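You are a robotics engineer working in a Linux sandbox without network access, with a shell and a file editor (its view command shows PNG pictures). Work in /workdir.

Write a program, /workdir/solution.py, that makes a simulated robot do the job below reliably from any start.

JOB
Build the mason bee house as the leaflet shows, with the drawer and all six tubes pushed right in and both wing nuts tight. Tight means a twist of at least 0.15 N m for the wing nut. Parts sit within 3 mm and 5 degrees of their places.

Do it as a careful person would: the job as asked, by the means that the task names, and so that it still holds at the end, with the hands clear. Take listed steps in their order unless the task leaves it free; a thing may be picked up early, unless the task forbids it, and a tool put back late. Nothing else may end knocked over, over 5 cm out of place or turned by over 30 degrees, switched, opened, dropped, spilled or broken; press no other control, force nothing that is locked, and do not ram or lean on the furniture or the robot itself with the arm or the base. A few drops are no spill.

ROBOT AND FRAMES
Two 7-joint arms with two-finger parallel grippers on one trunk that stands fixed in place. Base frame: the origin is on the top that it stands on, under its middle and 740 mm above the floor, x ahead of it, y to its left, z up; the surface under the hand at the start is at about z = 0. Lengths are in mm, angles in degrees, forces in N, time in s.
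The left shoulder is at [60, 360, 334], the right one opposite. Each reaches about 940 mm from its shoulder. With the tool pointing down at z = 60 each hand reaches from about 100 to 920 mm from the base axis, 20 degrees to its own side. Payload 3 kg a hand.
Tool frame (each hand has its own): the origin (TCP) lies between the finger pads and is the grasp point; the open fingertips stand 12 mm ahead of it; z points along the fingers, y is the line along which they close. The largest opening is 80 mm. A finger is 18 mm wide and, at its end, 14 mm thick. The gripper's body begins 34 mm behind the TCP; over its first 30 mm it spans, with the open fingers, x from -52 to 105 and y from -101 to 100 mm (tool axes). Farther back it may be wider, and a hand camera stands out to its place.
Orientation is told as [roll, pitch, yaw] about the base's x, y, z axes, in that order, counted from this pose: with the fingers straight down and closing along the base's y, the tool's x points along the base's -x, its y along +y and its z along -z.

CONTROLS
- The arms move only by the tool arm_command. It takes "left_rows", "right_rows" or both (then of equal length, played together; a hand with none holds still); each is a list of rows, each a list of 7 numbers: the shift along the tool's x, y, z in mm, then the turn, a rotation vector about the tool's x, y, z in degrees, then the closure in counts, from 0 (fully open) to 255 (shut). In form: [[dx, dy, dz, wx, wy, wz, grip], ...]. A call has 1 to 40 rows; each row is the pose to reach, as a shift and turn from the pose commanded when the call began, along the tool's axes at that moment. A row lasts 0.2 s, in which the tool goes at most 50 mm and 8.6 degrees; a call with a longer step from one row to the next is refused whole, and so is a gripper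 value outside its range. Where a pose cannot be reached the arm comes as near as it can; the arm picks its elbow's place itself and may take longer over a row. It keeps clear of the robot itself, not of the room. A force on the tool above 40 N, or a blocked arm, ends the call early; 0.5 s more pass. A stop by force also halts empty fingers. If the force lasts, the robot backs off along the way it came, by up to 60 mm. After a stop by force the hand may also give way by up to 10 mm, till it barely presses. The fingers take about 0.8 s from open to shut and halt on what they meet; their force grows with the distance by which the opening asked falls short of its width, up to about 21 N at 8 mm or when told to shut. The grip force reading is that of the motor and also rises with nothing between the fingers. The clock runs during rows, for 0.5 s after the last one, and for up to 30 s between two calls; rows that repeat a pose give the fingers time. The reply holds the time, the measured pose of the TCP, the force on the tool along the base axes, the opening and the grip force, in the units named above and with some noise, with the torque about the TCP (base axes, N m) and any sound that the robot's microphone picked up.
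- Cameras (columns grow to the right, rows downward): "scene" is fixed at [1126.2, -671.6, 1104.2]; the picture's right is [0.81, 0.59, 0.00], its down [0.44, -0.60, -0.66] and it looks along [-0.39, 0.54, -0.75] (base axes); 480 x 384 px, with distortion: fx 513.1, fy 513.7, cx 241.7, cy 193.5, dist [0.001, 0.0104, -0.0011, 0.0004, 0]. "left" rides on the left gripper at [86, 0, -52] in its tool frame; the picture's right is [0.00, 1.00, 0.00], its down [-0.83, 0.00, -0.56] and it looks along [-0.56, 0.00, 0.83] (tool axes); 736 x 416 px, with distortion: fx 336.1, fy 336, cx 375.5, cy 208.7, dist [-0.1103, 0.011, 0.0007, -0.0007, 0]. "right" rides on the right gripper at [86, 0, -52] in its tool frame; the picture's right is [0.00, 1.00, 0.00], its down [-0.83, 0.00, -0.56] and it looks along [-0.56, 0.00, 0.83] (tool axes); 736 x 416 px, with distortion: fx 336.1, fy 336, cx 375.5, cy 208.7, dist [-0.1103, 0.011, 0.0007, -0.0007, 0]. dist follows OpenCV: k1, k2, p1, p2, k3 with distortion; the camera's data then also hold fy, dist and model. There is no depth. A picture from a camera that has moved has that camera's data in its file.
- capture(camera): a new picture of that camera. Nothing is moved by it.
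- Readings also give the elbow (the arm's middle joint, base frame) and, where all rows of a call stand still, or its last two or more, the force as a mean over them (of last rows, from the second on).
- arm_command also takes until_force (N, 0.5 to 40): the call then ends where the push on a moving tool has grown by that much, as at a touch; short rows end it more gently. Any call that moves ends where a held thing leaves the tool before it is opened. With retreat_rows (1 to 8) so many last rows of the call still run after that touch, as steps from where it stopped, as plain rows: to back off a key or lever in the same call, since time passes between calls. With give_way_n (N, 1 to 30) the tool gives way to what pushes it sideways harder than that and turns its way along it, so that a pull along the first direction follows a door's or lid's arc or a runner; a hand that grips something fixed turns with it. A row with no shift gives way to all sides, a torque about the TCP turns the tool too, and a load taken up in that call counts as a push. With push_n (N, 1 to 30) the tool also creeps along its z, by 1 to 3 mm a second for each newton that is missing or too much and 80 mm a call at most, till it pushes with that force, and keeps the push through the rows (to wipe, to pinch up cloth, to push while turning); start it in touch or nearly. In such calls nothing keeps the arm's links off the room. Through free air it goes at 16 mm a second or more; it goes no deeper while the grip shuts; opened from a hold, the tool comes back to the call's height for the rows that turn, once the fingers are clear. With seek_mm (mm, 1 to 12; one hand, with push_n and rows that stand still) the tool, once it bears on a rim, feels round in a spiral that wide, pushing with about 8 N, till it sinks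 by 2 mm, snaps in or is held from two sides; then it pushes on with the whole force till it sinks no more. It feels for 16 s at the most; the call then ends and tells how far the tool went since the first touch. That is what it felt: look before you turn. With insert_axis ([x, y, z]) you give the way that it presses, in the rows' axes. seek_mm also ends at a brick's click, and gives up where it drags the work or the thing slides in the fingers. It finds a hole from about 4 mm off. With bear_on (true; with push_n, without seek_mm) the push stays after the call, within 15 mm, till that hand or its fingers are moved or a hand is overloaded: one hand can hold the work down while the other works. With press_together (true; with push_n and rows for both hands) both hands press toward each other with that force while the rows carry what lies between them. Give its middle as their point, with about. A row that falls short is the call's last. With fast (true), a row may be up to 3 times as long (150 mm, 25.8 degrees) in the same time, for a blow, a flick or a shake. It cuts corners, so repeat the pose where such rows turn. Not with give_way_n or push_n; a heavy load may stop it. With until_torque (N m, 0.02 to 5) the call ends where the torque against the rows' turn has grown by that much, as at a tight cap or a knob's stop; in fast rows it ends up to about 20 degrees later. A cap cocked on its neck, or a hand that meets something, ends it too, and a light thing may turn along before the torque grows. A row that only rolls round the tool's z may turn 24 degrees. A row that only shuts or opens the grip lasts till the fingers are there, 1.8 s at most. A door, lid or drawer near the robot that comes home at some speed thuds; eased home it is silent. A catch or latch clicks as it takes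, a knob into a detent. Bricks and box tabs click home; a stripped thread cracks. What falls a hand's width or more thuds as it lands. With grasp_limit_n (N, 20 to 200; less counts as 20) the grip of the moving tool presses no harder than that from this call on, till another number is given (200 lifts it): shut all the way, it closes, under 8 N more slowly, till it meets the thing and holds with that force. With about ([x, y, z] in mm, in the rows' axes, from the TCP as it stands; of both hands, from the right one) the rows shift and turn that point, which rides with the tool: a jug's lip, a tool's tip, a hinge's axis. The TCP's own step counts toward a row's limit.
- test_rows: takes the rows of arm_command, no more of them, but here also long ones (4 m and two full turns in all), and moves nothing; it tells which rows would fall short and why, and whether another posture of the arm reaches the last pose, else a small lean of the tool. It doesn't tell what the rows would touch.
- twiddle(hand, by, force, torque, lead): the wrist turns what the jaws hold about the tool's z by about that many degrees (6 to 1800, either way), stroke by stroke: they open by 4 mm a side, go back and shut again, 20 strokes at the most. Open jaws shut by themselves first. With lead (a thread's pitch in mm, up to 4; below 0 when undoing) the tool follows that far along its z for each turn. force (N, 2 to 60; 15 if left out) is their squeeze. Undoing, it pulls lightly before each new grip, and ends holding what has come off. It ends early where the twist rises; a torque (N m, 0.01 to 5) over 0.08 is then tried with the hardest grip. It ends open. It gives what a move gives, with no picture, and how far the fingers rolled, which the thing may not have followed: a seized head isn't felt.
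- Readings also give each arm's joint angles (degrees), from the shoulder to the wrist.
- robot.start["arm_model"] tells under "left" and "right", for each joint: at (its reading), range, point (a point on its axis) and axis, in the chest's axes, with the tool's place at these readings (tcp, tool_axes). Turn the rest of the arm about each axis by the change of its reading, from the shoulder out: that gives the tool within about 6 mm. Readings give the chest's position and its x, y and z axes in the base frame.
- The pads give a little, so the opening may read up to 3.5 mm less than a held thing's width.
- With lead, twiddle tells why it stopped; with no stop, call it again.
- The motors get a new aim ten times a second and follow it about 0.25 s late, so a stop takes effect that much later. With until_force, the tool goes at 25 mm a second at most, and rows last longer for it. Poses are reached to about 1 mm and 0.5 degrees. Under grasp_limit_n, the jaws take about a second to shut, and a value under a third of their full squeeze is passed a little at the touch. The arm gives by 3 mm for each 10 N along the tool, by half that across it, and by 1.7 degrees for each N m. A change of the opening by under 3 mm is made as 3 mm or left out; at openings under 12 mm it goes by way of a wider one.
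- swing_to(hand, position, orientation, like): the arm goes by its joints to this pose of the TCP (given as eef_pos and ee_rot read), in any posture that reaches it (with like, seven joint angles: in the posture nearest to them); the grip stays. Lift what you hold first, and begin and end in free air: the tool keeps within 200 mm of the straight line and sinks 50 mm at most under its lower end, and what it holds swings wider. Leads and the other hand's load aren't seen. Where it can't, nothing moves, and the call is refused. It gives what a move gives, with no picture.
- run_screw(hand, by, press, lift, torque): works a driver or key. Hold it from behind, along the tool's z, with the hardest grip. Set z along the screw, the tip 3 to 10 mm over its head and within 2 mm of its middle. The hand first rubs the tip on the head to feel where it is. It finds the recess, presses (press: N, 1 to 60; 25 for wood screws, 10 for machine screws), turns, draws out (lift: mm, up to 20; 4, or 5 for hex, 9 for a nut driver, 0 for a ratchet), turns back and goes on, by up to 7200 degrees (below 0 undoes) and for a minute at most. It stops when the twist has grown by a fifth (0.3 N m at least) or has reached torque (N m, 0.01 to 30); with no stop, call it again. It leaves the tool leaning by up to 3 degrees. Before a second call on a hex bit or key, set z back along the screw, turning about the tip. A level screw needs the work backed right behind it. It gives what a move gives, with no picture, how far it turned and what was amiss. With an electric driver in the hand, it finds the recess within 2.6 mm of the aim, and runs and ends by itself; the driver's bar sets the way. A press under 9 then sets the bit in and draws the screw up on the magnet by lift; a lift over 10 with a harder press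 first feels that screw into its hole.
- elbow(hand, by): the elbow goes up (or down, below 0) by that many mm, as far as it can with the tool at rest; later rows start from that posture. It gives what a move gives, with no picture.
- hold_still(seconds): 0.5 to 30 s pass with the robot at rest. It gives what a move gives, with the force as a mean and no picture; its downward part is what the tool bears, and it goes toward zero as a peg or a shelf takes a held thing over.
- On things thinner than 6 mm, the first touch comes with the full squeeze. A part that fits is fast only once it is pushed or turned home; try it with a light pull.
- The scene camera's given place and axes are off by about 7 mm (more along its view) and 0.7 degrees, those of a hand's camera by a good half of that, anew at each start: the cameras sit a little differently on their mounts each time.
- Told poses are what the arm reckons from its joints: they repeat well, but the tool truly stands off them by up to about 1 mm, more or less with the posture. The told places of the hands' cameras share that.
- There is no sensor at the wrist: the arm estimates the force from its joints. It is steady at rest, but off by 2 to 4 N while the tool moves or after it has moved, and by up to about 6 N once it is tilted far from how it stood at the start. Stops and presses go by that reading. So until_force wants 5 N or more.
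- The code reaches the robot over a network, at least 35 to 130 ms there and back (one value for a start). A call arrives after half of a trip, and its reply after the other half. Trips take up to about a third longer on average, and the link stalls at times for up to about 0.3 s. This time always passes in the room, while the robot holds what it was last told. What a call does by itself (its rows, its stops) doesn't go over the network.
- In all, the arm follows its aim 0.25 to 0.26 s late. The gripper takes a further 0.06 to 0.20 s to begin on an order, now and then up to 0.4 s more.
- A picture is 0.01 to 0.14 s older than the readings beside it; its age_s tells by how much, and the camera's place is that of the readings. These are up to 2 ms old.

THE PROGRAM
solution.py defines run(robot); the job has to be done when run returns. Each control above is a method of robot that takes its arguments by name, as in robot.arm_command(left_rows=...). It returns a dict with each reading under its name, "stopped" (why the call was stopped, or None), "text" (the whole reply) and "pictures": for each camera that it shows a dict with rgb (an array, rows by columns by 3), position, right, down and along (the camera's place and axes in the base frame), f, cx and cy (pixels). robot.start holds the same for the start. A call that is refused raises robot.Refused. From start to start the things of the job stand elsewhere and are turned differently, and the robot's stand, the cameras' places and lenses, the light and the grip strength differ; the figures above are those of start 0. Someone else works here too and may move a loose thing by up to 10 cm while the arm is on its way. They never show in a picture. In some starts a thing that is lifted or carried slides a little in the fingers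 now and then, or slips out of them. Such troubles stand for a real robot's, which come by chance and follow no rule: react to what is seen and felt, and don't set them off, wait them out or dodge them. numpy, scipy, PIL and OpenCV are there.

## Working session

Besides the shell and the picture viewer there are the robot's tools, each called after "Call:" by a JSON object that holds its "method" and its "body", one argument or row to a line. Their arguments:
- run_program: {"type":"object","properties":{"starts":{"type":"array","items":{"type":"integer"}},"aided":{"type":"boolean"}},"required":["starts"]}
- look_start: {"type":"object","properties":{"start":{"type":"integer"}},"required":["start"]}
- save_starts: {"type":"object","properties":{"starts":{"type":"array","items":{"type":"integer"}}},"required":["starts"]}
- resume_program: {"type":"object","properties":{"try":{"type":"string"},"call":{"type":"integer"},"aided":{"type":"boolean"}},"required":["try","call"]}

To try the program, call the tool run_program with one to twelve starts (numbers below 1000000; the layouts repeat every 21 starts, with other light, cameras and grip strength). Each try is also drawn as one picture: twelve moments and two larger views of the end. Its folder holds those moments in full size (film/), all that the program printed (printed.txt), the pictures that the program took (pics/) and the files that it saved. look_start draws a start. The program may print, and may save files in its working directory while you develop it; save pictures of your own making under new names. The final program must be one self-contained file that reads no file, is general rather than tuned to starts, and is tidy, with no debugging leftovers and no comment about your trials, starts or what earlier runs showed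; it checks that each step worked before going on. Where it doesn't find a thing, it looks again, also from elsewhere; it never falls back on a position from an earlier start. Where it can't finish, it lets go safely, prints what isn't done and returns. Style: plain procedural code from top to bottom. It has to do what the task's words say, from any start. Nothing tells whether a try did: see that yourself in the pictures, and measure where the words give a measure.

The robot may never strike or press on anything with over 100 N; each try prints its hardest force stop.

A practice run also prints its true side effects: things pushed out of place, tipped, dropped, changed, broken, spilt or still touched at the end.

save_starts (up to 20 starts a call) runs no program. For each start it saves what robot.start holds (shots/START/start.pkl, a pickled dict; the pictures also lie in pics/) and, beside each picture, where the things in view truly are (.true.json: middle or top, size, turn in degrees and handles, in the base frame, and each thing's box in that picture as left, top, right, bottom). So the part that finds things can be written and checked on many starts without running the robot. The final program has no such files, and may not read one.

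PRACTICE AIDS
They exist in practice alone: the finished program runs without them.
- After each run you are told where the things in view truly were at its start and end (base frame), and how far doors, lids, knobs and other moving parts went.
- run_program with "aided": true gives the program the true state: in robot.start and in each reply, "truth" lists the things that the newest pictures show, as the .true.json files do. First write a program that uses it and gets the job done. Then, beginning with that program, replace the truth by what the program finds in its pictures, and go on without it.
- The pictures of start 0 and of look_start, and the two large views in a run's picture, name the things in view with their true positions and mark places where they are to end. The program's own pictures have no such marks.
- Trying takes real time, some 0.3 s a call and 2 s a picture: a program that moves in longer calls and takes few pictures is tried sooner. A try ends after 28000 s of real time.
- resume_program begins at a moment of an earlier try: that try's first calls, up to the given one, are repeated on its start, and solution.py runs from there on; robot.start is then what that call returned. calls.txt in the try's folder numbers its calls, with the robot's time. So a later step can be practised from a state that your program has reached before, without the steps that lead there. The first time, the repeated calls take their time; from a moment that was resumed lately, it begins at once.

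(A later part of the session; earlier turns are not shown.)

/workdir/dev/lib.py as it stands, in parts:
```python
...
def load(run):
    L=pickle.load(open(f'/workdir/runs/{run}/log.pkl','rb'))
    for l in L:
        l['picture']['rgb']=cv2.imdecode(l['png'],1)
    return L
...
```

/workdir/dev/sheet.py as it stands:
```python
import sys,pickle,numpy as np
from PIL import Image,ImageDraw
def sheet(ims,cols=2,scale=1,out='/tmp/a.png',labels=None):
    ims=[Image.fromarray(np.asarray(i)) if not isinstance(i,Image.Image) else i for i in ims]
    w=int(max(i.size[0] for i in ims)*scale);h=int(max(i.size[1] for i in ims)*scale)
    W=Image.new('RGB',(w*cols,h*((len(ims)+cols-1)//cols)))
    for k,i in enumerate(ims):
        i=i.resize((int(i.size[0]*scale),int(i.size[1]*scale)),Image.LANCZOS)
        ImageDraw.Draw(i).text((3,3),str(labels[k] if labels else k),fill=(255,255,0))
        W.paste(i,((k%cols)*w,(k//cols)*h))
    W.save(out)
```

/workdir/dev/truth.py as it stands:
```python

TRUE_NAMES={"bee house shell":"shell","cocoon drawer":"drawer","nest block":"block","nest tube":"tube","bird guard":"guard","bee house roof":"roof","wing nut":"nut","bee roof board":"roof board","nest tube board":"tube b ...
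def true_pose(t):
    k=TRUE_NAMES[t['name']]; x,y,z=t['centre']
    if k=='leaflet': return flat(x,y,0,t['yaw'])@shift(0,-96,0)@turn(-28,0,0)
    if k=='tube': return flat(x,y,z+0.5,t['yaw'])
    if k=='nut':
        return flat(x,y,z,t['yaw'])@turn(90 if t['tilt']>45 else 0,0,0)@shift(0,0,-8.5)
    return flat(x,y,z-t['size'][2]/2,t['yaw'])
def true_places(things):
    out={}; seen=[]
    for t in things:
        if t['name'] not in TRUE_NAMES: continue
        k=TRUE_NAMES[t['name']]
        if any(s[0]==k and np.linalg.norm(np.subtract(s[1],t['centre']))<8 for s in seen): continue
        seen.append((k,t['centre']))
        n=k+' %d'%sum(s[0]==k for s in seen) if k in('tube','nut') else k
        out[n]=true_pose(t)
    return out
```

```bash
cd /workdir && cat src/f_look.py
```

```text
# ---------------------------------------------------------------- looking round

AREA = (430, 0), (370, 560)
OVERVIEW = (470, 230, 180), (480, 200, 90), (480, 170, -90)
SECOND_OVERVIEW = (380, 330, 180), (420, 60, 135), (560, 260, 135)
# how a load may have slid: along the tool's x and z, and turned about its y
SLIDES = [(0, 0, 0), (0, 6, 0), (6, 0, 0), (-6, 0, 0)] + [(0, 0, tilt) for tilt in (-10, 10, -22, 22, -34, 34, -46, -60)]


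def overviews(spots):
    """Views of the whole table. Each free hand takes its camera to the spots on its own side."""
    views = []
    for hand, side in zip(HANDS, (1, -1)):
        if not busy(hand):
            open_to(hand, 80)
            for x, y, heading in spots:
                pose = aimed(heading * side, 24)
                pose[:3, 3] = (x, y * side, 440) - pose[:3, :3] @ CAMERA[:3, 3]
                if travel(hand, pose):
                    views.append(look(hand))
            park(hand)
    return views


def in_sight(spot, tool, width):
    """Whether no tall thing stands between a hand's camera and a square of some width round a spot."""
    points = spot + patch((-0.5, 0.5), (-0.5, 0.5), 0) * width
    eye = (tool @ CAMERA)[:3, 3]
    return not any(hidden(apply(inverse(PLACE[n]), points), apply(inverse(PLACE[n]), eye), shape_of(n)["solid"], 0).any()
                   for n in ("shell", "roof", "block", "guard", "leaflet") if n in PLACE)


def views_round(spot, distance=380, count=3):
    """Views of a spot from several sides, taken by a free hand. Beside a wall, only the spot itself need show."""
    views = []
    for width in (30, 0):
        for hand in sorted(HANDS, key=lambda h: np.linalg.norm(ROBOT[h]["points"][0] - spot)):
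            if busy(hand) or len(views) > 1:
                continue
            open_to(hand, 80)
            for farther, lean in ((0, 0), (40, -15), (110, -25)):
                for heading in (180, 60, -60, 120, -120, 0):
                    pose = view_pose(aimed(heading, lean), spot, distance + farther)
                    safe = not SLOTS or pose[2, 3] > 320 or in_area(apply(pose, HAND_SKIN), 150).all()
                    if (safe and len(views) < count and all(apart(pose, view["tool"])[1] > 50 for view in views)
                            and in_sight(spot, pose, width) and passable(hand, [pose], 80, room=15) and travel(hand, pose)):
                        views.append(look(hand))
    return views


def search(name, views, centre, reach):
    """Finds a thing in the views at hand, else from nearer by, else in new views of the whole table."""
    if views:
        if find(views, name, centre, reach):
            return True
        centre = candidates(views, name, centre, reach, 1)[0][0][:2, 3]
    if find(views_round(np.r_[centre, 30]), name, centre, (170, 170)):
        return True
    return find(overviews(OVERVIEW + SECOND_OVERVIEW), name, *AREA)


def check_boards(views):
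    """Notes where the boards lie now, as far as the views show them. They are loose, and a finger can drag them."""
    for name in BOARDS if views else ():
        pose, score = fit(views, name, PLACE[name], reaches=(16, 12, 8, 5, 3, 2, 2))
        if score > 0.85 and apart(pose, PLACE[name])[0] > 2.5:
            PLACE[name] = pose
    PLACE["rack"] = PLACE["tube board"]


def topple(name):
    """Pushes over a nut that stands on the tips of its wings. Tells whether a hand got to it."""
    for hand, (local, width, opening), pose in takings(name, topplings(name)):
        open_to(hand, opening)
        if travel(hand, raised(pose @ local, 55)):
            glide(hand, pose @ local, 4, until_force=8)
            open_to(hand, width)
            glide(hand, raised(pose @ local, 55), 8)
            return True
    return False


def nut_near(name, spot, reach=14, tries=3):
    """Looks from nearby whether a nut stands or lies near a spot. One that is upside down is toppled and sought anew."""
    views = views_round(spot + (0, 0, 8), 190, 2)
    check_boards(views)
    for view in views if spot[2] > 20 else ():
        still_there(view, "roof")
    if not (views and nut_at(views, name, spot, reach, (0, 4, 8) if spot[2] > 20 and reach < 50 else (0,))):
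        return False
    if tries and lean_of(PLACE[name]) > 160 and topple(name):
        return nut_near(name, np.r_[PLACE.pop(name)[:2, 3], spot[2]], 30, tries - 1)
    return True


def nut_among(name, views, centre, reach, count=3, margin=130):
    """Looks for a nut at the most striking spots in some views."""
    check_boards(views)
    return bool(views) and any(nut_near(name, spot) for spot in nut_spots(views, centre, reach, count, margin))


def find_again(name):
    """Looks for a thing where it last was, then farther and farther away."""
    if name not in NUTS:
        return search(name, [], middle_of(name)[:2], None)
    if name in PLACE:
        spot = np.r_[middle_of(name)[:2], floor_of(name)]
        del PLACE[name]
        if nut_near(name, spot, 25) or spot[2] < 20 and nut_among(name, views_round(spot), spot[:2], (170, 170)):
            return True
    if "roof" in FITTED and nut_near(name, apply(PLACE["roof"], (0, 0, 10)), 100):
        return True
    return (nut_among(name, overviews(OVERVIEW + SECOND_OVERVIEW), *AREA, 4)
            or any(nut_among(name, views_round(middle_of("shell") + apply(turn(0, 0, way), (130, 0, -70))),
                             middle_of("shell")[:2], (220, 220), 2) for way in range(0, 360, 90))
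            or nut_among(name, overviews(OVERVIEW + SECOND_OVERVIEW), *AREA, 10, 300))


def survey():
    """Finds everything on the table, and how the cameras sit on their mounts."""
    views = overviews(OVERVIEW)
    for hand in HANDS:
        WHITE[hand] = table_tint([view for view in views if view["hand"] == hand])
    for name in ("shell", "roof", "block", "drawer"):
        PLACE[name] = candidates(views, name, *AREA, 1)[0][0]
    PLACE.update(adjust(views, PLACE, (5, 5, 2, 2, 2, 3), (12, 12, 8, 5, 3, 2, 2), HANDS))
    PLACE.update(adjust(views, PLACE, (5, 5, 2, 2, 2, 3), (8, 8, 5, 3, 2, 2), HANDS, pads=True))
    if not all(search(name, views, *AREA) for name in ("leaflet", "shell", "roof", "guard", "block", "drawer", *TUBES)):
        return False
    tubes = np.median([middle_of(name) for name in TUBES], 0)
    strays = [name for name in TUBES if np.linalg.norm(middle_of(name) - tubes) > 150]
    if not (all(search(name, views, tubes[:2], (130, 130)) for name in strays)
            and search("tube board", views, tubes[:2], (130, 130))
            and search("roof board", views, middle_of("guard")[:2], (190, 190))):
        return False
    if apply(inverse(PLACE["tube board"]), tubes)[1] > 0:
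        PLACE["tube board"] = PLACE["tube board"] @ turn(0, 0, 180)
    PLACE["rack"], PLACE["stand"] = PLACE["tube board"], PLACE["guard"]
    SLOTS.extend(sorted((PLACE[name] for name in TUBES), key=lambda at: -apart(at, PLACE["shell"])[0]))
    PLACE.update(zip(TUBES, SLOTS))
    for name in NUTS:
        nut_among(name, views, *AREA)
    return True


def front_view(hand, distance=230):
    """A view down on the house's front, by this hand if it can get there, or None."""
    target = apply(PLACE["shell"], (0, -70, 70))
    for turns in (((90, 58), (90, 45)), ((-90, 15), (0, 25), (180, 25))):
        for viewer in (hand, other(hand)):
            for heading, lean in turns:
                pose = view_pose(PLACE["shell"] @ aimed(heading, lean), target, distance)
                if not busy(viewer) and passable(viewer, [pose], gap_of(viewer), room=12) and travel(viewer, pose):
                    return look(viewer)
    return None


def still_there(view, name):
    """Tells whether a thing shows about where it is thought to be, and notes its exact pose."""
    if name in NUTS:
        return nut_at([view], name, np.r_[middle_of(name)[:2], floor_of(name)], 7)
    before, tilt = (levelled(name), 0.03) if name == "shell" else (PLACE[name], 0.3)

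    def rated(start, reaches):
        pose = adjust([view], {name: start}, (10, 10, 0.3, tilt, tilt, 10), reaches)[name]
        score = alignment(view, *shown_edges(view, name, pose), np.zeros((1, 3)), 0.7)[0]
        return score - 0.006 * apart(before, pose)[0], pose

    score, pose = rated(before, (12, 8, 5, 3, 2, 2))
    if score < 0.62 or apart(before, pose)[0] > 3:
        fits = [rated(start, (5, 3, 2, 2)) for start in sweep(view, name, before)]
        score, pose = max([(score, pose), *fits], key=lambda entry: entry[0])
    if score < 0.27 or agreement([view], name, pose) < 0.45:
        return False
    put(name, pose)
    return True


def check_house(hand):
    """Notes where the house stands now, looking for it if need be. Gives a view of its front, or None."""
    top = "roof" if "roof" in FITTED else "shell"
    for _ in range(2):
        view = front_view(hand)
        if view and still_there(view, top):
            return view
        if not find_again(top):
            break
    return None


def still_held(view, freedom=(3, 3, 3, 3, 3, 3)):
    """Tells whether the hand's load shows in its fingers, and notes how it sits there.

    A tube's far end is out of sight, so the tube is taken to be pitched as before unless it has clearly drooped.
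    The guard's lower end is told from the slot next to it by its colour.
    """
    name, grasp = HELD[view["hand"]]
    fits = []
    for x, z, tilt in SLIDES[:1] if name in NUTS else SLIDES:
        start = view["tool"] @ shift(x, 0, z) @ turn(0, tilt, 0) @ grasp
        fits.append(fit([view], name, start, freedom, (5, 3, 2, 2) if name in NUTS else (12, 8, 5, 3, 2, 2)))
        if fits[-1][1] > 0.75:
            break
    pose, score = max(fits, key=lambda entry: entry[1])
    if name in TUBES and abs(apply(inverse(view["tool"] @ grasp) @ pose, (0, 60, 0))[2]) < 3.2:
        pose = fit([view], name, view["tool"] @ grasp, (3, 3, 0.01, 0.01, 3, 3), (5, 3, 2, 2))[0]
    elif len(fits) > 1:
        pose, score = fit([view], name, pose, freedom, (8, 5, 3, 2, 2))
    if name == "guard":
        pose = fit([hues_of(view)], name, pose, (3, 1, 0.1, 1, 3, 0.01), (10, 6, 4, 2))[0]
    if score > 0.45:
        HELD[view["hand"]] = name, inverse(view["tool"]) @ pose
    return score > 0.45


def by_mouth(view, name, home):
    """The pose of a tube that sticks in the block, found by its mouth, which is greyer than its wall. Or None."""
    outs = np.arange(-4, 45, 0.25)[:, None, None] * (0, -1, 0)
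    greys = []
    for radii in ((1, 2, 3, 4), (6.5, 7.5)):
        pixels = project(view, apply(home, np.vstack([ring_edges((0, -60, 0), 1, r)[0] for r in radii]) + outs))
        greys.append(sample(view["tint"], pixels).mean(1) @ (-1, 1))
    score = greys[0] - greys[1]
    for twin in set(TUBES) & set(FITTED) - {name}:
        score[np.linalg.norm(pixels.mean(1) - project(view, apply(PLACE[twin], (0, -60, 0))), axis=1) < 7] = 0
    return home @ shift(*outs[score.argmax(), 0]) if score.max() > 0.2 else None


def by_edges(view, name, home):
    """The pose of a part on its way into the house, or None."""
    way = way_in(name)
    freedom = (*(0.6 + 2.4 * np.abs(way)), 0.3, 0.3, 0.3) if way[1] else (1.5, 1.5, 3, 2, 2, 1)
    starts = [home @ shift(*-out * way) for out in range(0, 46 if way[1] else 23, 3)]
    pose, score = max((fit([view], name, start, freedom, (4, 2, 2)) for start in starts), key=lambda entry: entry[1])
    return pose if score >= 0.5 else None


def short_of_home(view, name, home):
    """How far a part in the house is from its home along its way in, or None if it doesn't show there."""
    home = PLACE["shell"] @ home
    pose = (by_mouth if name in TUBES else by_edges)(view, name, home)
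    if pose is None:
        return None
    PLACE[name] = pose
    corners = shape_of(name)["skin"]
    return ((corners - apply(inverse(home) @ pose, corners)) @ way_in(name)).max()
```

```bash
cd /workdir && cat src/h_nuts.py src/z_run.py
```

```text
# ---------------------------------------------------------------- the wing nuts

def clear_site(name):
    """Moves a nut that lies where the house is built to a spot where it can be taken."""
    if name in PLACE and not off_site(name):
        arrange(name, lambda spare: off_site(name) and any(liftings(name, nut_grasps(name))))


def clear_for(name):
    """Moves a nut to where it can be taken and stood up once the roof is on."""
    return ((name in PLACE or find_again(name))
            and arrange(name, lambda spare: supposing({"roof": HOMES["roof"]}, 0, plan_standing, name, spare)))


def slide_away(name, stud):
    """Slides the house away from a nut, if it can be to where a stud stays in reach."""
    before = apart(PLACE["shell"], PLACE[name])[0]
    arrange("roof", lambda spare: apart(PLACE["shell"], PLACE[name])[0] > before + 5 * spare
            and (spare < 4 or stud_in_reach(stud, 2)))


def stand_up(name):
    """Stands a nut on the roof."""
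    plan = plan_standing(name)
    if plan is None or not take(plan[0], name, plan[1]):
        return
    hand, grasp, goal = plan
    ledge = inverse(PLACE["roof"]) @ goal
    glide(hand, raised(tool_of(hand), 45), 8)
    if holds(hand) and travel(hand, carried(hand, raised(goal, 30))) and holds(hand):
        if still_there(look(hand), "roof"):
            goal = carried(hand, PLACE["roof"] @ ledge)
            settle(hand, raised(goal, 5))
            glide(hand, raised(goal, -0.5), 1.5, until_force=6)
            let_go(hand, grasp[2])
    put_back(hand)


def steady(hand, stud, postures):
    """Presses down on the roof with shut fingers and keeps pressing, clear of the other arm's postures."""
    open_to(hand, 0)
    for pose in (pose for spare in (7, 2) for pose in steadyings(hand, stud, postures, spare)):
        if travel(hand, raised(pose, 25), alone=False):
            HOLDING.add(hand)
            glide(hand, raised(pose, 5), 10)
            glide(hand, raised(pose, -4), 1.5, until_force=6)
            order("arm_command", **{hand + "_rows": [[0, 0, 0, 0, 0, 0, GRIP[hand]]] * 8},
                  push_n=15, insert_axis=(-tool_of(hand)[2, :3]).tolist(), bear_on=True)
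            return


def roll(hand, angle, step=12, **options):
    """Turns the tool about its own axis."""
    rows = [[0, 0, 0, 0, 0, float(angle * share), GRIP[hand]] for share in eased(int(abs(angle) / step) + 2)]
    return order("arm_command", **{hand + "_rows": rows}, **options)


def rolled(hand, start):
    """How far the tool has turned about its own axis from a pose: -90 to 270 degrees."""
    return wrap(yaw_of(inverse(start) @ tool_of(hand)) - 90) + 90


def over(hand, start, stud, height):
    """The tool's pose, turned like the start, that has the held nut's base at a height above a stud's foot."""
    pose = start.copy()
    pose[:3, 3] = apply(stud, (0, 0, height)) - start[:3, :3] @ HELD[hand][1][:3, 3]
    return pose


def aim_nut(hand, stud):
    """Takes a look at the nut in the hand and at the roof. Gives the stud's pose, or None."""
    view = look(hand)
    if not still_held(view, (0.3, 2, 3, 0.1, 0.1, 3)) or not still_there(view, "roof"):
        return None
    return fit([view], "stud", PLACE["roof"] @ stud, (1, 1, 0.05, 0.1, 0.1, 1), (5, 3, 2, 2))[0]


def set_on(hand, stud, start, postures):
    """Sets the nut in the hand on a stud and gives it the first half turn, while the other hand steadies the house."""
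    if not travel(hand, over(hand, start, PLACE["roof"] @ stud, 35)) or aim_nut(hand, stud) is None:
        return False
    steady(other(hand), stud, postures)
    settle(hand, over(hand, start, PLACE["roof"] @ stud, 19))
    seen = aim_nut(hand, stud)
    if seen is None:
        return False
    settle(hand, over(hand, start, seen, 13))
    glide(hand, over(hand, start, seen, 5), 1, until_force=5)
    if (tool_of(hand) @ HELD[hand][1])[2, 3] - seen[2, 3] > 8:
        order("arm_command", **{hand + "_rows": [[0, 0, 0, 0, 0, 0, GRIP[hand]]] * 2}, push_n=6, seek_mm=4)
    roll(hand, 180, push_n=5)
    name, grasp = HELD.pop(hand)
    put(name, tool_of(hand) @ grasp)
    open_to(hand, 42)
    return True


def seen_on(hand, name, stud, start, height):
    """Looks at the roof from two sides with open fingers. Tells whether the nut is on the stud, below this height."""
    views = []
    for angle in (180, 0):
        roll(hand, angle - rolled(hand, start), 20)
        views.append(look(hand))
        still_there(views[-1], "roof")
    foot = apply(PLACE["roof"], stud[:3, 3])
    return (nut_at(views, name, foot, 3, range(-2, 10)) and lean_of(PLACE[name]) < 5
            and PLACE[name][2, 3] - foot[2] < height)


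def twist_of(hand):
    """The torque against a turn to the right about the tool's axis."""
    return -tool_of(hand)[:3, 2] @ ROBOT["now"][hand + "_wrist_torque"]


def strain_of(twists):
    """By how much the latest twists together have been clearly above the usual one."""
    return np.cumsum(np.array(twists[::-1]) - np.median(twists) - 0.2).max()


def stroke(hand, start, twists):
    """Turns a nut on by half a turn. Tells whether it came tight: the twist stays high, or its wings pry the fingers."""
    open_to(hand, 0)
    loose, careful = gap_of(hand), 1
    for _ in range(35):
        left = 180 - rolled(hand, start)
        if left < 3:
            break
        if careful or strain_of(twists) > 0:
            roll(hand, min(6, left))
            careful = max(careful - 1, 0)
        elif not roll(hand, left, until_torque=0.3):
            careful = 5
        twists.append(twist_of(hand))
        if strain_of(twists) > 0.6 or gap_of(hand) > loose + 1.2:
            return True
    return False


def turn_down(hand, name, stud, start):
    """Turns a nut that sits on a stud down till it is tight. Turns of the open fingers first show what no twist reads as."""
    if not seen_on(hand, name, stud, start, 9):
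        return False
    twists = []
    for _ in range(7):
        roll(hand, 6)
        twists.append(twist_of(hand))
    start, top = start.copy(), apply(PLACE["roof"], stud[:3, 3])[2]
    for count in range(20):
        start[:3, 3] = *PLACE[name][:2, 3], top + max(15, 19 - count / 2)
        roll(hand, -rolled(hand, start), 20)
        glide(hand, start)
        tight = stroke(hand, start, twists)
        open_to(hand, 42)
        if tight:
            return seen_on(hand, name, stud, start, 2)
    return False


def plan_screwing(name, stud):
    """A hand and a grasp for an upright nut, where the turning starts and the arm's postures in it, or None."""
    for spare in (7, 2) if lean_of(PLACE[name]) < 45 else ():
        for hand, grasp, _ in liftings(name, hub_grasps(name)):
            plan = without(name, plan_turning, stud, hand, spare)
            if plan:
                return hand, grasp, *plan
    return None


def on_stud(name, stud, height=8):
    """Whether a nut sits upright on a stud, below some height."""
    x, y, z = apply(inverse(PLACE["roof"] @ stud), PLACE[name][:3, 3])
    return np.hypot(x, y) < 7 and z < height and lean_of(PLACE[name]) < 5


def turn_on(name, stud):
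    """Turns a nut that already sits on a stud down, with either hand. Tells whether it came tight."""
    for hand in hands_for(name):
        plan = plan_turning(stud, hand, 2)
        if plan:
            open_to(hand, 42)
            if travel(hand, raised(plan[0], 25)):
                steady(other(hand), stud, plan[1])
                return let_off(hand, turn_down(hand, name, stud, plan[0]))
    return False


def let_off(hand, outcome):
    """Takes both hands off the roof, and passes the outcome of their work on."""
    glide(hand, raised(tool_of(hand), 40), 10)
    release(other(hand))
    put_back(hand)
    return outcome


def put_on(name, stud):
    """Takes an upright nut to a stud and turns it down. Tells whether it came tight.

    A lying nut is only stood up, and from one that can't be got at the house is slid away.
    """
    plan = plan_screwing(name, stud)
    if plan is None:
        if clear_for(name):
            stand_up(name)
        elif name in PLACE:
            slide_away(name, stud)
        return False
    hand, grasp, start, postures = plan
    if not take(hand, name, grasp):
        return False
    glide(hand, raised(tool_of(hand), 45), 8)
    return let_off(hand, gap_of(hand) < 15 and set_on(hand, stud, start, postures) and turn_down(hand, name, stud, start))


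def screw_on(name, stud):
    """Screws a nut on a stud and tightens it."""
    for _ in range(9):
        if not find_again(name):
            return False
        if floor_of(name) > 20:
            arrange_house(name, lambda spare: without(name, stud_in_reach, stud, max(spare - 4, 2)))
        if turn_on(name, stud) if on_stud(name, stud) else put_on(name, stud):
            FITTED[name] = FITTED["roof"] @ stud @ turn(0, 0, yaw_of(PLACE[name]) - yaw_of(PLACE["roof"]))
            check_house(HANDS[0])
            return True
    return False


def stays_down(name, stud):
    """Looks whether a nut that was tightened is still down on the roof. If not, it is tightened anew."""
    home = FITTED.pop(name)
    if nut_near(name, apply(PLACE["roof"], stud[:3, 3]), 4) and on_stud(name, stud, 2):
        FITTED[name] = home
        return True
    return screw_on(name, stud)


# ---------------------------------------------------------------- the job

def start_up(robot):
    for table in (ROBOT, WHITE, PLACE, HELD, TAKEN, FITTED, SLOTS, HOLDING, BLOCKED):
        table.clear()
    ROBOT.update(robot=robot, now=robot.start)
    for hand in HANDS:
        ROBOT[hand] = read_arm(robot.start, hand)
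        ROBOT[hand]["parked"] = solve(hand, PARKED[hand])
        GRIP[hand], MOUNT[hand] = 0, np.eye(4)


def bring_near(name):
    """Moves a part that can't be taken by a grasp that does for building it in."""
    arrange(name, lambda spare: any(liftings(name, GRASPS[name])))


def fit_drawer():
    for nut in NUTS:
        clear_site(nut)
    bring_near("drawer")
    arrange("shell", drawer_goes_in)
    return install("drawer", HOMES["drawer"])


def all_home():
    """Sees that the drawer and the tubes are still home, and pushes back what has crept out."""
    view = check_house(hands_for("drawer")[0])
    shorts = {name: view and short_of_home(view, name, FITTED[name]) for name in ("drawer", *TUBES)}
    for name, short in shorts.items():
        if short is None or short > 1.5:
            home = FITTED.pop(name)
            PLACE[name] = PLACE["shell"] @ home @ shift(0, -(short or 20), 0)
            if not seat(hands_for(name)[0], name, home):
                return False
    put("shell", PLACE["shell"])
    return True


def step(name):
    """Does the leaflet's step for a part."""
    BLOCKED.clear()
    if name == "drawer":
        return fit_drawer()
    if name == "block":
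        bring_near("block")
        arrange("shell", rest_goes_in)
    if name in TUBES:
        return install(name, FITTED["block"] @ TUBE_HOMES[TUBES.index(name)])
    if name == "guard" and not all_home():
        return False
    if name in NUTS:
        return screw_on(name, STUDS[NUTS.index(name)])
    if name == "roof":
        for nut in NUTS:
            clear_for(nut)
    return install(name, HOMES[name])


def run(robot):
    start_up(robot)
    if survey() and all(step(name) for name in PARTS):
        for name, stud in zip(NUTS, STUDS):
            stays_down(name, stud)
    for hand in HANDS:
        release(hand)
        put_back(hand)
    for hand in HANDS:
        park(hand)
    missing = [name for name in PARTS if name not in FITTED]
    print("Not done: " + ", ".join(missing) if missing else "The bee house is built.")
```

```bash
cd /workdir && cat src/d_find.py
```

```text
# ---------------------------------------------------------------- finding things
# A thing is sought by its level edges and its colours, in plans that the pictures give of these levels.

CELL = 2.5
ORANGE, PALE, BROWN = (0.38, -0.44), (0.22, -0.3), (0.27, -0.3)      # log(red / green), log(blue / green)
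GREEN, YELLOW, BLUE = (-0.39, -0.3), (0.23, -1.15), (-0.25, 0.16)


def patch(xs, ys, z):
    return np.array([(x, y, z) for x in xs for y in ys], float)


# kind -> height of its origin at rest, the turn after which it looks the same, levels of its edges, its colours
LOOKS = {
    "shell": (0, 360, (135,), [(ORANGE, patch((-70, 70), range(-70, 80, 20), 135)),
                               (ORANGE, patch(range(-50, 51, 20), (76,), 135))]),
    "roof": (8, 180, (10, 25.5), [(GREEN, patch((-80, -40, 40, 80), (-85, -40, 40, 85), 10))]),
    "block": (7, 180, (66, 83.2), [(PALE, patch((-52, -25, 25, 52), (-42, -15, 15, 42), 66))]),
    "drawer": (7, 360, (23.8, 25.6), [(YELLOW, patch(range(-50, 51, 10), (-26.5,), 25.6)),
                                      (PALE, patch(range(-50, 51, 20), (46,), 23.8))]),
    "guard": (8, 180, (87,), [(GREEN, patch(range(-60, 61, 8), (0,), 87))]),
    "tube": (22.5, 180, (0,), [(BROWN, patch((-2, 2), range(-55, 56, 10), 0))]),
    "tube board": (0, 180, (7.5,), [(BLUE, patch((-95, -30, 30, 95), (-145, -70, 0, 70, 145), 7.5))]),
    "roof board": (0, 180, (7.5,), [(BLUE, patch((-110, -40, 40, 110), (-150, -70, 0, 70, 150), 7.5))]),
    "leaflet": (0, 360, (0, 87.4, 167.8), [(GREEN, patch((80, 100, 120), (13, 23, 33), 44))]),
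}
RECLINED = turn(-28, 0, 0)


def table_tint(views):
    """The tint of the brighter, nearly white part of what the views show of the work area."""
    spots = patch(range(250, 600, 8), range(-450, 450, 8), 0)
    tints = []
    for view in views:
        pixels = project(view, spots)
        pixels = pixels[None, in_picture(view, pixels)]
        tint, light = sample(view["tint"], pixels)[0], sample(view["light"], pixels)[0, :, 1]
        plain = np.abs(tint).max(1) < 0.27
        tints.append(tint[plain & (light > np.median(light[plain]))])
    return np.median(np.vstack(tints), 0)


def free_pixels(view, names=(), grow=2):
    """Where the picture shows neither the fingers, nor what they hold, nor the named things."""
    mask = np.full(view["light"].shape[:2], 255, np.uint8)
    covers = [(view["tool"], finger_boxes(view["gap"]))] + [(PLACE[n], shape_of(n)["solid"]) for n in names]
    if view["hand"] in HELD:
        name, grasp = HELD[view["hand"]]
        covers.append((view["tool"] @ grasp, shape_of(name)["solid"]))
    for pose, boxes in covers:
        for box in boxes:
            points = apply(pose, skin([box + [-grow, grow]], 40))
            points = points[apply(inverse(camera_of(view)), points)[:, 2] > 10]
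            if len(points):
                cv2.fillConvexPoly(mask, cv2.convexHull(project(view, points).astype(np.int32)), 0)
    return (cv2.erode(mask, np.ones((5, 5)), borderValue=0) > 0).astype(np.float32)


def plan_grid(centre, reach):
    steps = [np.arange(-int(r / CELL), int(r / CELL) + 1) * CELL + c for c, r in zip(centre, reach)]
    return np.stack(np.meshgrid(*steps, [0.0], indexing="ij"), -1)[:, :, 0]


def plan_of(views, masks, grid, height, measure):
    """The mean over the views of what a measure gives on a level, seen from above."""
    total, count = 0, 0.3
    for view, mask in zip(views, masks):
        pixels = project(view, grid + (0, 0, height))
        shown = sample(mask, pixels)[..., None]
        total, count = total + shown * measure(view, pixels), count + shown
    return (total / count).astype(np.float32)


def edge_measure(view, pixels):
    """The edges' strength and direction, the latter as twice their angle."""
    plan = np.log(sample(view["light"], pixels))
    a, b = (cv2.Sobel(plan, cv2.CV_32F, *axis) / 2 for axis in ((0, 1), (1, 0)))
    size = np.sqrt((a * a + b * b).sum(2)) + 1e-6
    doubled = np.dstack([(b * b - a * a).sum(2), -2 * (a * b).sum(2)])
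    return doubled * (np.minimum(size / 0.2, 1) / size ** 2)[..., None]


def likeness(tint, colour):
    return np.exp(-0.5 * ((tint - colour) ** 2).sum(-1) / (0.05 + 0.16 * np.linalg.norm(colour)) ** 2)


def candidates(views, name, centre, reach, count, rest=None):
    """The likeliest poses of a thing that stands within reach of a centre, best first."""
    kind = kind_of(name)
    usual, period, levels, colours = LOOKS[kind]
    rest = usual if rest is None else rest
    stance = RECLINED if kind == "leaflet" else np.eye(4)
    points, ways = own_edges(SHAPES[kind], apply(inverse(stance), (0, 0, 1e4)))
    points, ways = apply(stance, points), ways @ stance[:3, :3].T
    level = np.abs(points[:, 2:] - levels)
    chosen = ((level.min(1) < 0.3) & (np.abs(ways[:, 2]) < 0.1)).nonzero()[0]
    chosen = chosen[np.linspace(0, len(chosen) - 1, 70).astype(int)]
    points, level = points[chosen], level[chosen].argmin(1)
    angles = np.degrees(np.arctan2(ways[chosen, 1], ways[chosen, 0]))
    rim = int(np.linalg.norm(points[:, :2], axis=1).max() / CELL) + 3
    grid = plan_grid(centre, np.add(reach, rim * CELL))
    house = ("shell", *FITTED) if name in ("shell", *FITTED) else ()
    covers = [n for n in PLACE if n != name and n not in BOARDS + TUBES + NUTS + house]
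    masks = [free_pixels(view, covers, -2) for view in views]
    edges = []
    for height in levels:
        field = cv2.GaussianBlur(plan_of(views, masks, grid, rest + height, edge_measure), (0, 0), 0.8)
        edges.append([field @ np.float32([np.cos(a), np.sin(a)]) for a in np.radians(np.arange(0, 360, 20))])
    paints = [plan_of(views, masks, grid, rest + spots[0, 2],
                      lambda v, pixels: likeness(sample(v["tint"], pixels) - WHITE[v["hand"]], colour)[..., None])[..., 0]
              for colour, spots in colours]
    rows, columns = np.array(grid.shape[:2]) - 2 * rim
    best, best_yaw = np.full((rows, columns), -9, np.float32), np.zeros((rows, columns))
    painted = np.vstack([spots for _, spots in colours])
    for yaw in range(0, period, 3):
        layers = [[edges[k][int(round((a + yaw) / 10)) % 18] for k, a in zip(level, angles)],
                  [paint for paint, (_, spots) in zip(paints, colours) for _ in spots]]
        score = 0
        for weight, plans, spots in zip((1, 0.5), layers, (points, painted)):
            votes = np.zeros((rows, columns), np.float32)
            for plan, (i, j) in zip(plans, np.round(apply(turn(0, 0, yaw), spots)[:, :2] / CELL).astype(int) + rim):
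                votes += plan[i:i + rows, j:j + columns]
            score = score + weight * votes / len(spots)
        best_yaw[score > best] = yaw
        best = np.maximum(best, score)
    found = []
    for _ in range(count):
        i, j = np.unravel_index(best.argmax(), best.shape)
        found.append((flat(*grid[i + rim, j + rim, :2], rest, best_yaw[i, j]) @ stance, best[i, j]))
        best[max(i - 5, 0):i + 6, max(j - 5, 0):j + 6] = -9
    return found


def clutter(view, mask):
    """Where the picture has sharp edges of all directions close together, apart from those of the boards."""
    mask = mask.copy()
    for name in BOARDS:
        rims = apply(PLACE[name], box_edges(shape_of(name)["boxes"], 2)[0])
        for x, y in project(view, rims).astype(int):
            cv2.circle(mask, (x, y), 2, 0, -1)
    a, b = (cv2.Sobel(np.log(view["light"]), cv2.CV_32F, *axis) / 2 for axis in ((1, 0), (0, 1)))
    size = np.sqrt((a * a + b * b).sum(2)) + 1e-6
    weight = mask * np.clip((size - 0.06) / 0.2, 0, 1) / size ** 2
    width = view["focus"][0] * 7 / camera_of(view)[2, 3]
    xx, xy, yy = (cv2.GaussianBlur(part.sum(2) * weight, (0, 0), width) for part in (a * a, a * b, b * b))
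    return (xx + yy - np.hypot(xx - yy, 2 * xy)) * width / 6


def in_area(points, margin):
    """Which points lie, along the table, within a margin of the boards. What stands beyond them is not known."""
    frame = inverse(PLACE["tube board"])
    ends = np.vstack([apply(frame @ PLACE[name], shape_of(name)["points"]) for name in BOARDS])[:, 0]
    along = apply(frame, points)[..., 0]
    return (along > ends.min() - margin) & (along < ends.max() + margin)


def nut_spots(views, centre, reach, count, margin):
    """Places where something small lies on a board or within a margin of one, the most striking first."""
    grid = plan_grid(centre, reach)
    masks = [free_pixels(view, [n for n in PLACE if n not in BOARDS], 3) for view in views]
    for view, mask in zip(views, masks):
        view["clutter"] = clutter(view, mask)
    score = plan_of(views, masks, grid, 10, lambda v, pixels: np.sqrt(sample(v["clutter"], pixels).clip(0))[..., None])
    score = cv2.GaussianBlur(score, (0, 0), 1)
    near = [(np.abs(apply(inverse(PLACE[name]), grid)[..., :2]) < shape_of(name)["high"][:2] + margin).all(2)
            for name in BOARDS]
    score[~((near[0] | near[1]) & in_area(grid, 90))] = 0
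    for hand in HANDS:
        score[np.linalg.norm(grid[..., :2] - ROBOT[hand]["points"][0, :2], axis=2) < 150] = 0
    spots = []
    for _ in range(count):
        i, j = np.unravel_index(score.argmax(), score.shape)
        spots.append(grid[i, j] + (0, 0, ground_at(grid[i, j])))
        score[np.linalg.norm(grid - grid[i, j], axis=2) < 24] = 0
    return spots


def hole_darkness(views, pose):
    """How much darker the block's holes are than the wood between them, if it has this pose."""
    darkness = []
    for view in views:
        sight = apply(inverse(pose), camera_of(view)[:3, 3]) - (0, -50, 33)
        spots = [project(view, apply(pose, np.add(HOLES, (aside, 0, 0)))) for aside in (0, 15)]
        shown = sample(free_pixels(view, [n for n in PLACE if n != "block" and n not in BOARDS], -3), spots[0][None])[0] > 0.5
        if -sight[1] > 0.12 * np.linalg.norm(sight) and shown.sum() > 2:
            hole, wood = (sample(view["light"], pixels[None, shown]).mean() for pixels in spots)
            darkness.append(np.log(wood / hole))
    return np.median(darkness) if darkness else None


def ground_at(spot):
    """The height of the table or the board at a spot."""
    on = [(np.abs(apply(inverse(PLACE[name]), spot)[..., :2]) < shape_of(name)["high"][:2]).all(-1) for name in BOARDS]
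    return 8.0 * (on[0] | on[1])


def resting(views, name, pose):
    """Fits a thing's pose. If it lies level at a height where things rest, it is taken to be exactly there.

    A tube that has fallen may also lie aslant, on the rack or across other tubes.
    """
    if name in TUBES:
        racked = "rack" not in PLACE or (np.abs(apply(inverse(PLACE["rack"]), pose[:3, 3])[:2] + (0, 88)) < (92, 30)).all()
        level = fit(views, name, flat(*pose[:2, 3], 22.5 if racked else ground_at(pose[:3, 3]) + 6.5, yaw_of(pose)))
        if not SLOTS or level[1] > 0.8 or len(views) < 2:
            return level
        slanted = max((fit(views, name, pose @ turn(pitch, 0, 0), (10, 10, 10, 8, 0.01, 10), (12, 8, 5, 3, 2, 2))
                       for pitch in (-11, 0, 11)), key=lambda entry: entry[1])
        return slanted if slanted[1] > level[1] + 0.1 else level
    pose, score = fit(views, name, pose, FREEDOM.get(name, LOOSE))
    for height in (0, 8):
        if lean_of(pose) < 1.5 and abs(pose[2, 3] - height) < 3.5:
            return fit(views, name, flat(*pose[:2, 3], height, yaw_of(pose)), reaches=(3, 2))
    return pose, score


def find(views, name, centre, reach):
    """Looks for a thing in the views and notes its pose. Tells whether it was found."""
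    fits = []
    rest = PLACE[name][2, 3] if name in FITTED else None
    starts = candidates(views, name, centre, reach, 12 if name in TUBES else 3, rest) if views else []
    if views and name in TUBES and SLOTS:
        starts += candidates(views, name, centre, reach, 8, rest=11)
    for pose, _ in starts:
        pose, score = resting(views, name, pose)
        twins = [apply(inverse(PLACE[n]), pose[:3, 3]) for n in TUBES if name in TUBES and n != name and n in PLACE]
        if all((np.abs(twin) > (10, 100, 20)).any() for twin in twins) and (not SLOTS or in_area(pose[:3, 3], 110)):
            fits.append((score, pose))
    score, pose = max(fits, key=lambda entry: entry[0], default=(0, None))
    if score < 0.55:
        return False
    if name == "block":
        front, back = hole_darkness(views, pose), hole_darkness(views, pose @ turn(0, 0, 180))
        if front is None and back is None:
            return False
        if (0.1 if front is None else front) < (0.1 if back is None else back):
            pose = resting(views, name, pose @ turn(0, 0, 180))[0]
    put(name, pose)
    return True


def laid(height, roll, pitch):
    return shift(0, 0, height) @ turn(0, roll, 0) @ turn(pitch, 0, 0) @ shift(0, 0, -8.5)


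LYING, UPSET = laid(6.9, 0, 90), laid(8.5, 0, 180)
# How a nut can rest: upright, upside down, on its hub, rolled onto a wing or tipped onto both.
# With each go the turn after which it looks the same and its freedom.
STANCES = ([(stance, 180, (2, 2, 1, 0.3, 0.3, 8)) for stance in (np.eye(4), UPSET)]
           + [(laid(6.9, roll, 90), 360, (2, 0.7, 2, 1, 8, 2)) for roll in (0, -18, 18)]
           + [(laid(6.1, 0, 123), 360, (2, 1, 2, 2, 6, 4))])


def nut_scores(views, name, pose, offsets):
    """How well a nut's outline meets the pictures' edges, for each of some shifts of a pose."""
    total = np.zeros(len(offsets))
    for view in views:
        points, ways = shown_edges(view, name, pose)
        if len(points):
            pixels = project(view, points)
            angles = 2 * np.arctan2(*(project(view, points + ways) - pixels).T[::-1])
            moved = project(view, points.mean(0) + offsets) - project(view, points.mean(0))
            blur = 0.7 if apart(camera_of(view), pose)[0] > 160 else 1.1
            met = sample(edge_field(view, blur), pixels + moved[:, None]) * np.c_[np.cos(angles), np.sin(angles)]
            total += met.sum((1, 2)) / max(len(points), 115)
    return total / len(views)


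def stance_of(pose):
    return np.eye(4) if lean_of(pose) < 45 else LYING if lean_of(pose) < 160 else UPSET


def nut_noted(pose):
    """The pose that is noted for a nut: one that doesn't stand is taken to lie level on its hub."""
    stance = stance_of(pose)
    x, y, z = apply(pose, (0, 0, 8.5)) - apply(stance, (0, 0, 8.5))
    yaw = np.degrees(np.arctan2(pose[0, 2], -pose[1, 2])) if stance is LYING else yaw_of(pose)
    return flat(x, y, z if z > 20 else 8 * (z > 4), yaw) @ stance


def expected(name, pose):
    """How much a nut's pose is favoured for being turned as the nut was last noted."""
    turns = [apart(PLACE[name], nut_noted(pose) @ turn(0, 0, half))[1] for half in (0, 180) if name in PLACE]
    return 1.5 if min(turns, default=180) < 12 else 0.8 if stance_of(pose) is UPSET else 1


def nut_at(views, name, spot, reach, rises=(0,)):
    """Tells whether a nut shows near a spot, or some heights above it, and notes its pose.

    A faint match counts only where the nut was seen before.
    """
    steps = np.linspace(-reach, reach, min(2 * reach + 1, 101))
    offsets = np.vstack([patch(steps, steps, z) for z in rises])
    twins = [middle_of(twin) for twin in NUTS if twin != name and twin in PLACE]
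    for twin in twins:
        offsets = offsets[np.linalg.norm(spot + offsets - twin, axis=1) > 16]
    if spot[2] < 20 and len(views) > 1:
        grounds = [ground_at(spot + offsets + (x, y, 0)) for x in (-9, 9) for y in (-9, 9)]
        offsets = np.vstack([offsets[(np.min(grounds, 0) <= z) & (np.max(grounds, 0) >= z)] + (0, 0, z - spot[2])
                             for z in (0, 8)])
    fits = []
    for stance, period, freedom in STANCES:
        starts = []
        for yaw in range(0, period, 10):
            scores = nut_scores(views, name, flat(*spot, yaw) @ stance, offsets)
            starts.append((scores.max(), flat(*spot + offsets[scores.argmax()], yaw) @ stance))
        for _, start in sorted(starts, key=lambda entry: -entry[0] * expected(name, entry[1]))[:3]:
            pose = adjust(views, {name: start}, freedom, (3, 2, 2))[name]
            if all(np.linalg.norm(apply(pose, (0, 0, 8.5)) - twin) > 13 for twin in twins):
                score = nut_scores(views, name, pose, np.zeros((1, 3)))[0] * agreement(views, name, pose)
                fits.append((score, nut_noted(pose)))
    score, pose = max(fits, key=lambda entry: entry[0] * expected(name, entry[1]), default=(0, np.eye(4)))
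    if name in PLACE and stance_of(pose) is not LYING and pose[:3, 0] @ PLACE[name][:3, 0] < 0:
        pose = pose @ turn(0, 0, 180)
    if score > 0.19:
        put(name, pose)
    return score > 0.1 and name in PLACE and apart(pose, PLACE[name])[0] < 3.5
```

```bash
cd /workdir && cat > /tmp/v193.py <<'E'
exec(open('/workdir/dev/lib.py').read())
L=load('049_start193')
ims=[L[i]['picture']['rgb'] for i in (93,94,95,96)]
im=np.vstack([np.hstack(ims[:2]),np.hstack(ims[2:])])
cv2.imwrite('/tmp/v193.png',im[:,:,::-1])
E
python /tmp/v193.py; grep -n "" runs/049_start193/full.txt | tail -60 | cut -c1-220
```

```text
142:  v79-79 nut 1 r7 (448.7,-117.5,14.9|90.0 0.0 -122.3) 0.24 0.51
143:  v79 nut 1 (0.9,0.0,0.5|0.0 1.4 0.0) 0.51
144:  STOP c551 right [442.9, -113.8, 20.3] F[-0.7, -0.1, 1.2]  the force on the tool changed by 
145:  v80-80 nut 1 r7 (446.4,-126.0,14.9|90.0 0.0 -64.7) 0.30 0.58
146:  v80 nut 1 (1.2,0.0,1.0|0.0 -0.9 -0.0) 0.58
147:move(nut 1,right) -> True c560
148:plan_place nut 2 (500.2,-105.1,8.0|0.0 0.0 90.2) -> (497.7,-124.5,8.0|0.0 0.0 90.2) right lift 10 2s
149:  v81-81 nut 2 r7 (503.3,-106.8,8.0|0.0 0.0 90.1) 0.56 0.89
150:  v81 nut 2 (-1.8,-3.1,0.0|0.0 0.0 -0.1) 0.89
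151:  v82-82 nut 2 r7 (497.8,-124.4,8.0|0.0 0.0 90.2) 0.54 0.85
152:  v82 nut 2 (0.0,-0.0,0.0|0.0 0.0 0.0) 0.85
153:move(nut 2,right) -> True c579
154:  v83 shell (-0.3,0.1,0.1|-0.0 -0.0 0.1) 0.76
155:  v84 roof (0.4,-1.0,0.2|0.0 0.5 0.0) 0.91
156:  v85 held roof (0.8,0.3,0.0|-0.0 -0.3 -0.1) 0.85
157:  v86 held roof (-0.1,-0.2,-5.7|-0.0 0.4 0.0) 0.81
158:  v87 held roof (-0.0,0.0,0.0|-0.0 -0.0 -0.0) 0.80
159:  v88 held roof (-0.0,-0.0,-0.0|0.0 0.0 0.0) 0.80
160:enter(left,roof) -> True c621
161:short_of_home(roof) = 1.6 c625
162:MARK roof call=625 t=856.4
163:  v90-91 nut 1 r25 (446.0,-125.3,14.9|90.0 0.0 -62.0) 0.48 0.51
164:find_again(nut 1) -> True c634
165:  v92-92 nut 1 r7 (445.6,-125.3,14.9|90.0 0.0 -61.0) 0.38 0.50
166:  v92 nut 1 (-0.2,0.0,0.4|0.0 1.0 0.0) 0.50
167:  STOP c647 right [434.7, -131.3, 20.1] F[-1.0, 0.2, 3.0]  the force on the tool changed by 
168:  STOP c652 right [473.1, -34.9, 230.3] F[1.8, -0.1, -1.2]  the held thing left the tool; the
169:travel(right) -> False c652
170:put_back right nut 1 c652
171:DROPPED nut 1 (474.3,-29.8,146.2|0.0 0.0 164.8) 653
172:stand_up(nut 1) -> False c653
173:  v93 roof (-0.3,-0.5,0.1|-0.0 0.0 0.1) 0.71
174:  v94 roof (0.2,0.1,0.4|-0.1 0.3 -0.1) 0.77
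175:  v93-94 nut 1 r25 NONE [474. -30. 146.]
176:  v95 roof (0.2,0.0,-0.2|0.1 -0.3 0.1) 0.76
177:  v96 roof (-0.7,-0.2,0.2|0.1 0.1 0.0) 0.86
178:  v95-96 nut 1 r100 NONE [536.  37. 147.]
179:  v109-109 nut 1 r14 NONE [748. 520.   0.]
180:  v110-111 nut 1 r14 NONE [750. 402.   0.]
181:  v112-113 nut 1 r14 NONE [ 750. -290.    0.]
182:  v114-115 nut 1 r14 NONE [778. 405.   0.]
183:  v118-119 nut 1 r14 NONE [ 756. -177.    0.]
184:  v120-121 nut 1 r14 NONE [756.  25.   0.]
185:  v125-126 nut 1 r14 NONE [756. 113.   0.]
186:  v127-128 nut 1 r14 NONE [751. 218.   0.]
187:  v132-133 nut 1 r14 NONE [756. -87.   0.]
188:  v134-135 nut 1 r14 NONE [751. 125.   0.]
189:  v139-140 nut 1 r14 NONE [ 751. -177.    0.]
190:  v141-142 nut 1 r14 NONE [751.  30.   0.]
191:  v155-155 nut 1 r14 NONE [748. 522.   0.]
192:  v156-157 nut 1 r14 NONE [748. 398.   0.]
193:  v158-159 nut 1 r14 NONE [ 750. -290.    0.]
194:  v160-161 nut 1 r14 NONE [758. 442.   0.]
195:  v162-162 nut 1 r14 NONE [235. 515.   0.]
196:  v163-163 nut 1 r14 NONE [198. 510.   0.]
197:  v164-165 nut 1 r14 NONE [ 745. -228.    0.]
198:  v166-167 nut 1 r14 NONE [775. 405.   0.]
199:  v168-169 nut 1 r14 NONE [745. -15.   0.]
200:  v170-171 nut 1 r14 NONE [748. 145.   0.]
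201:find_again(nut 1) -> False c963
```

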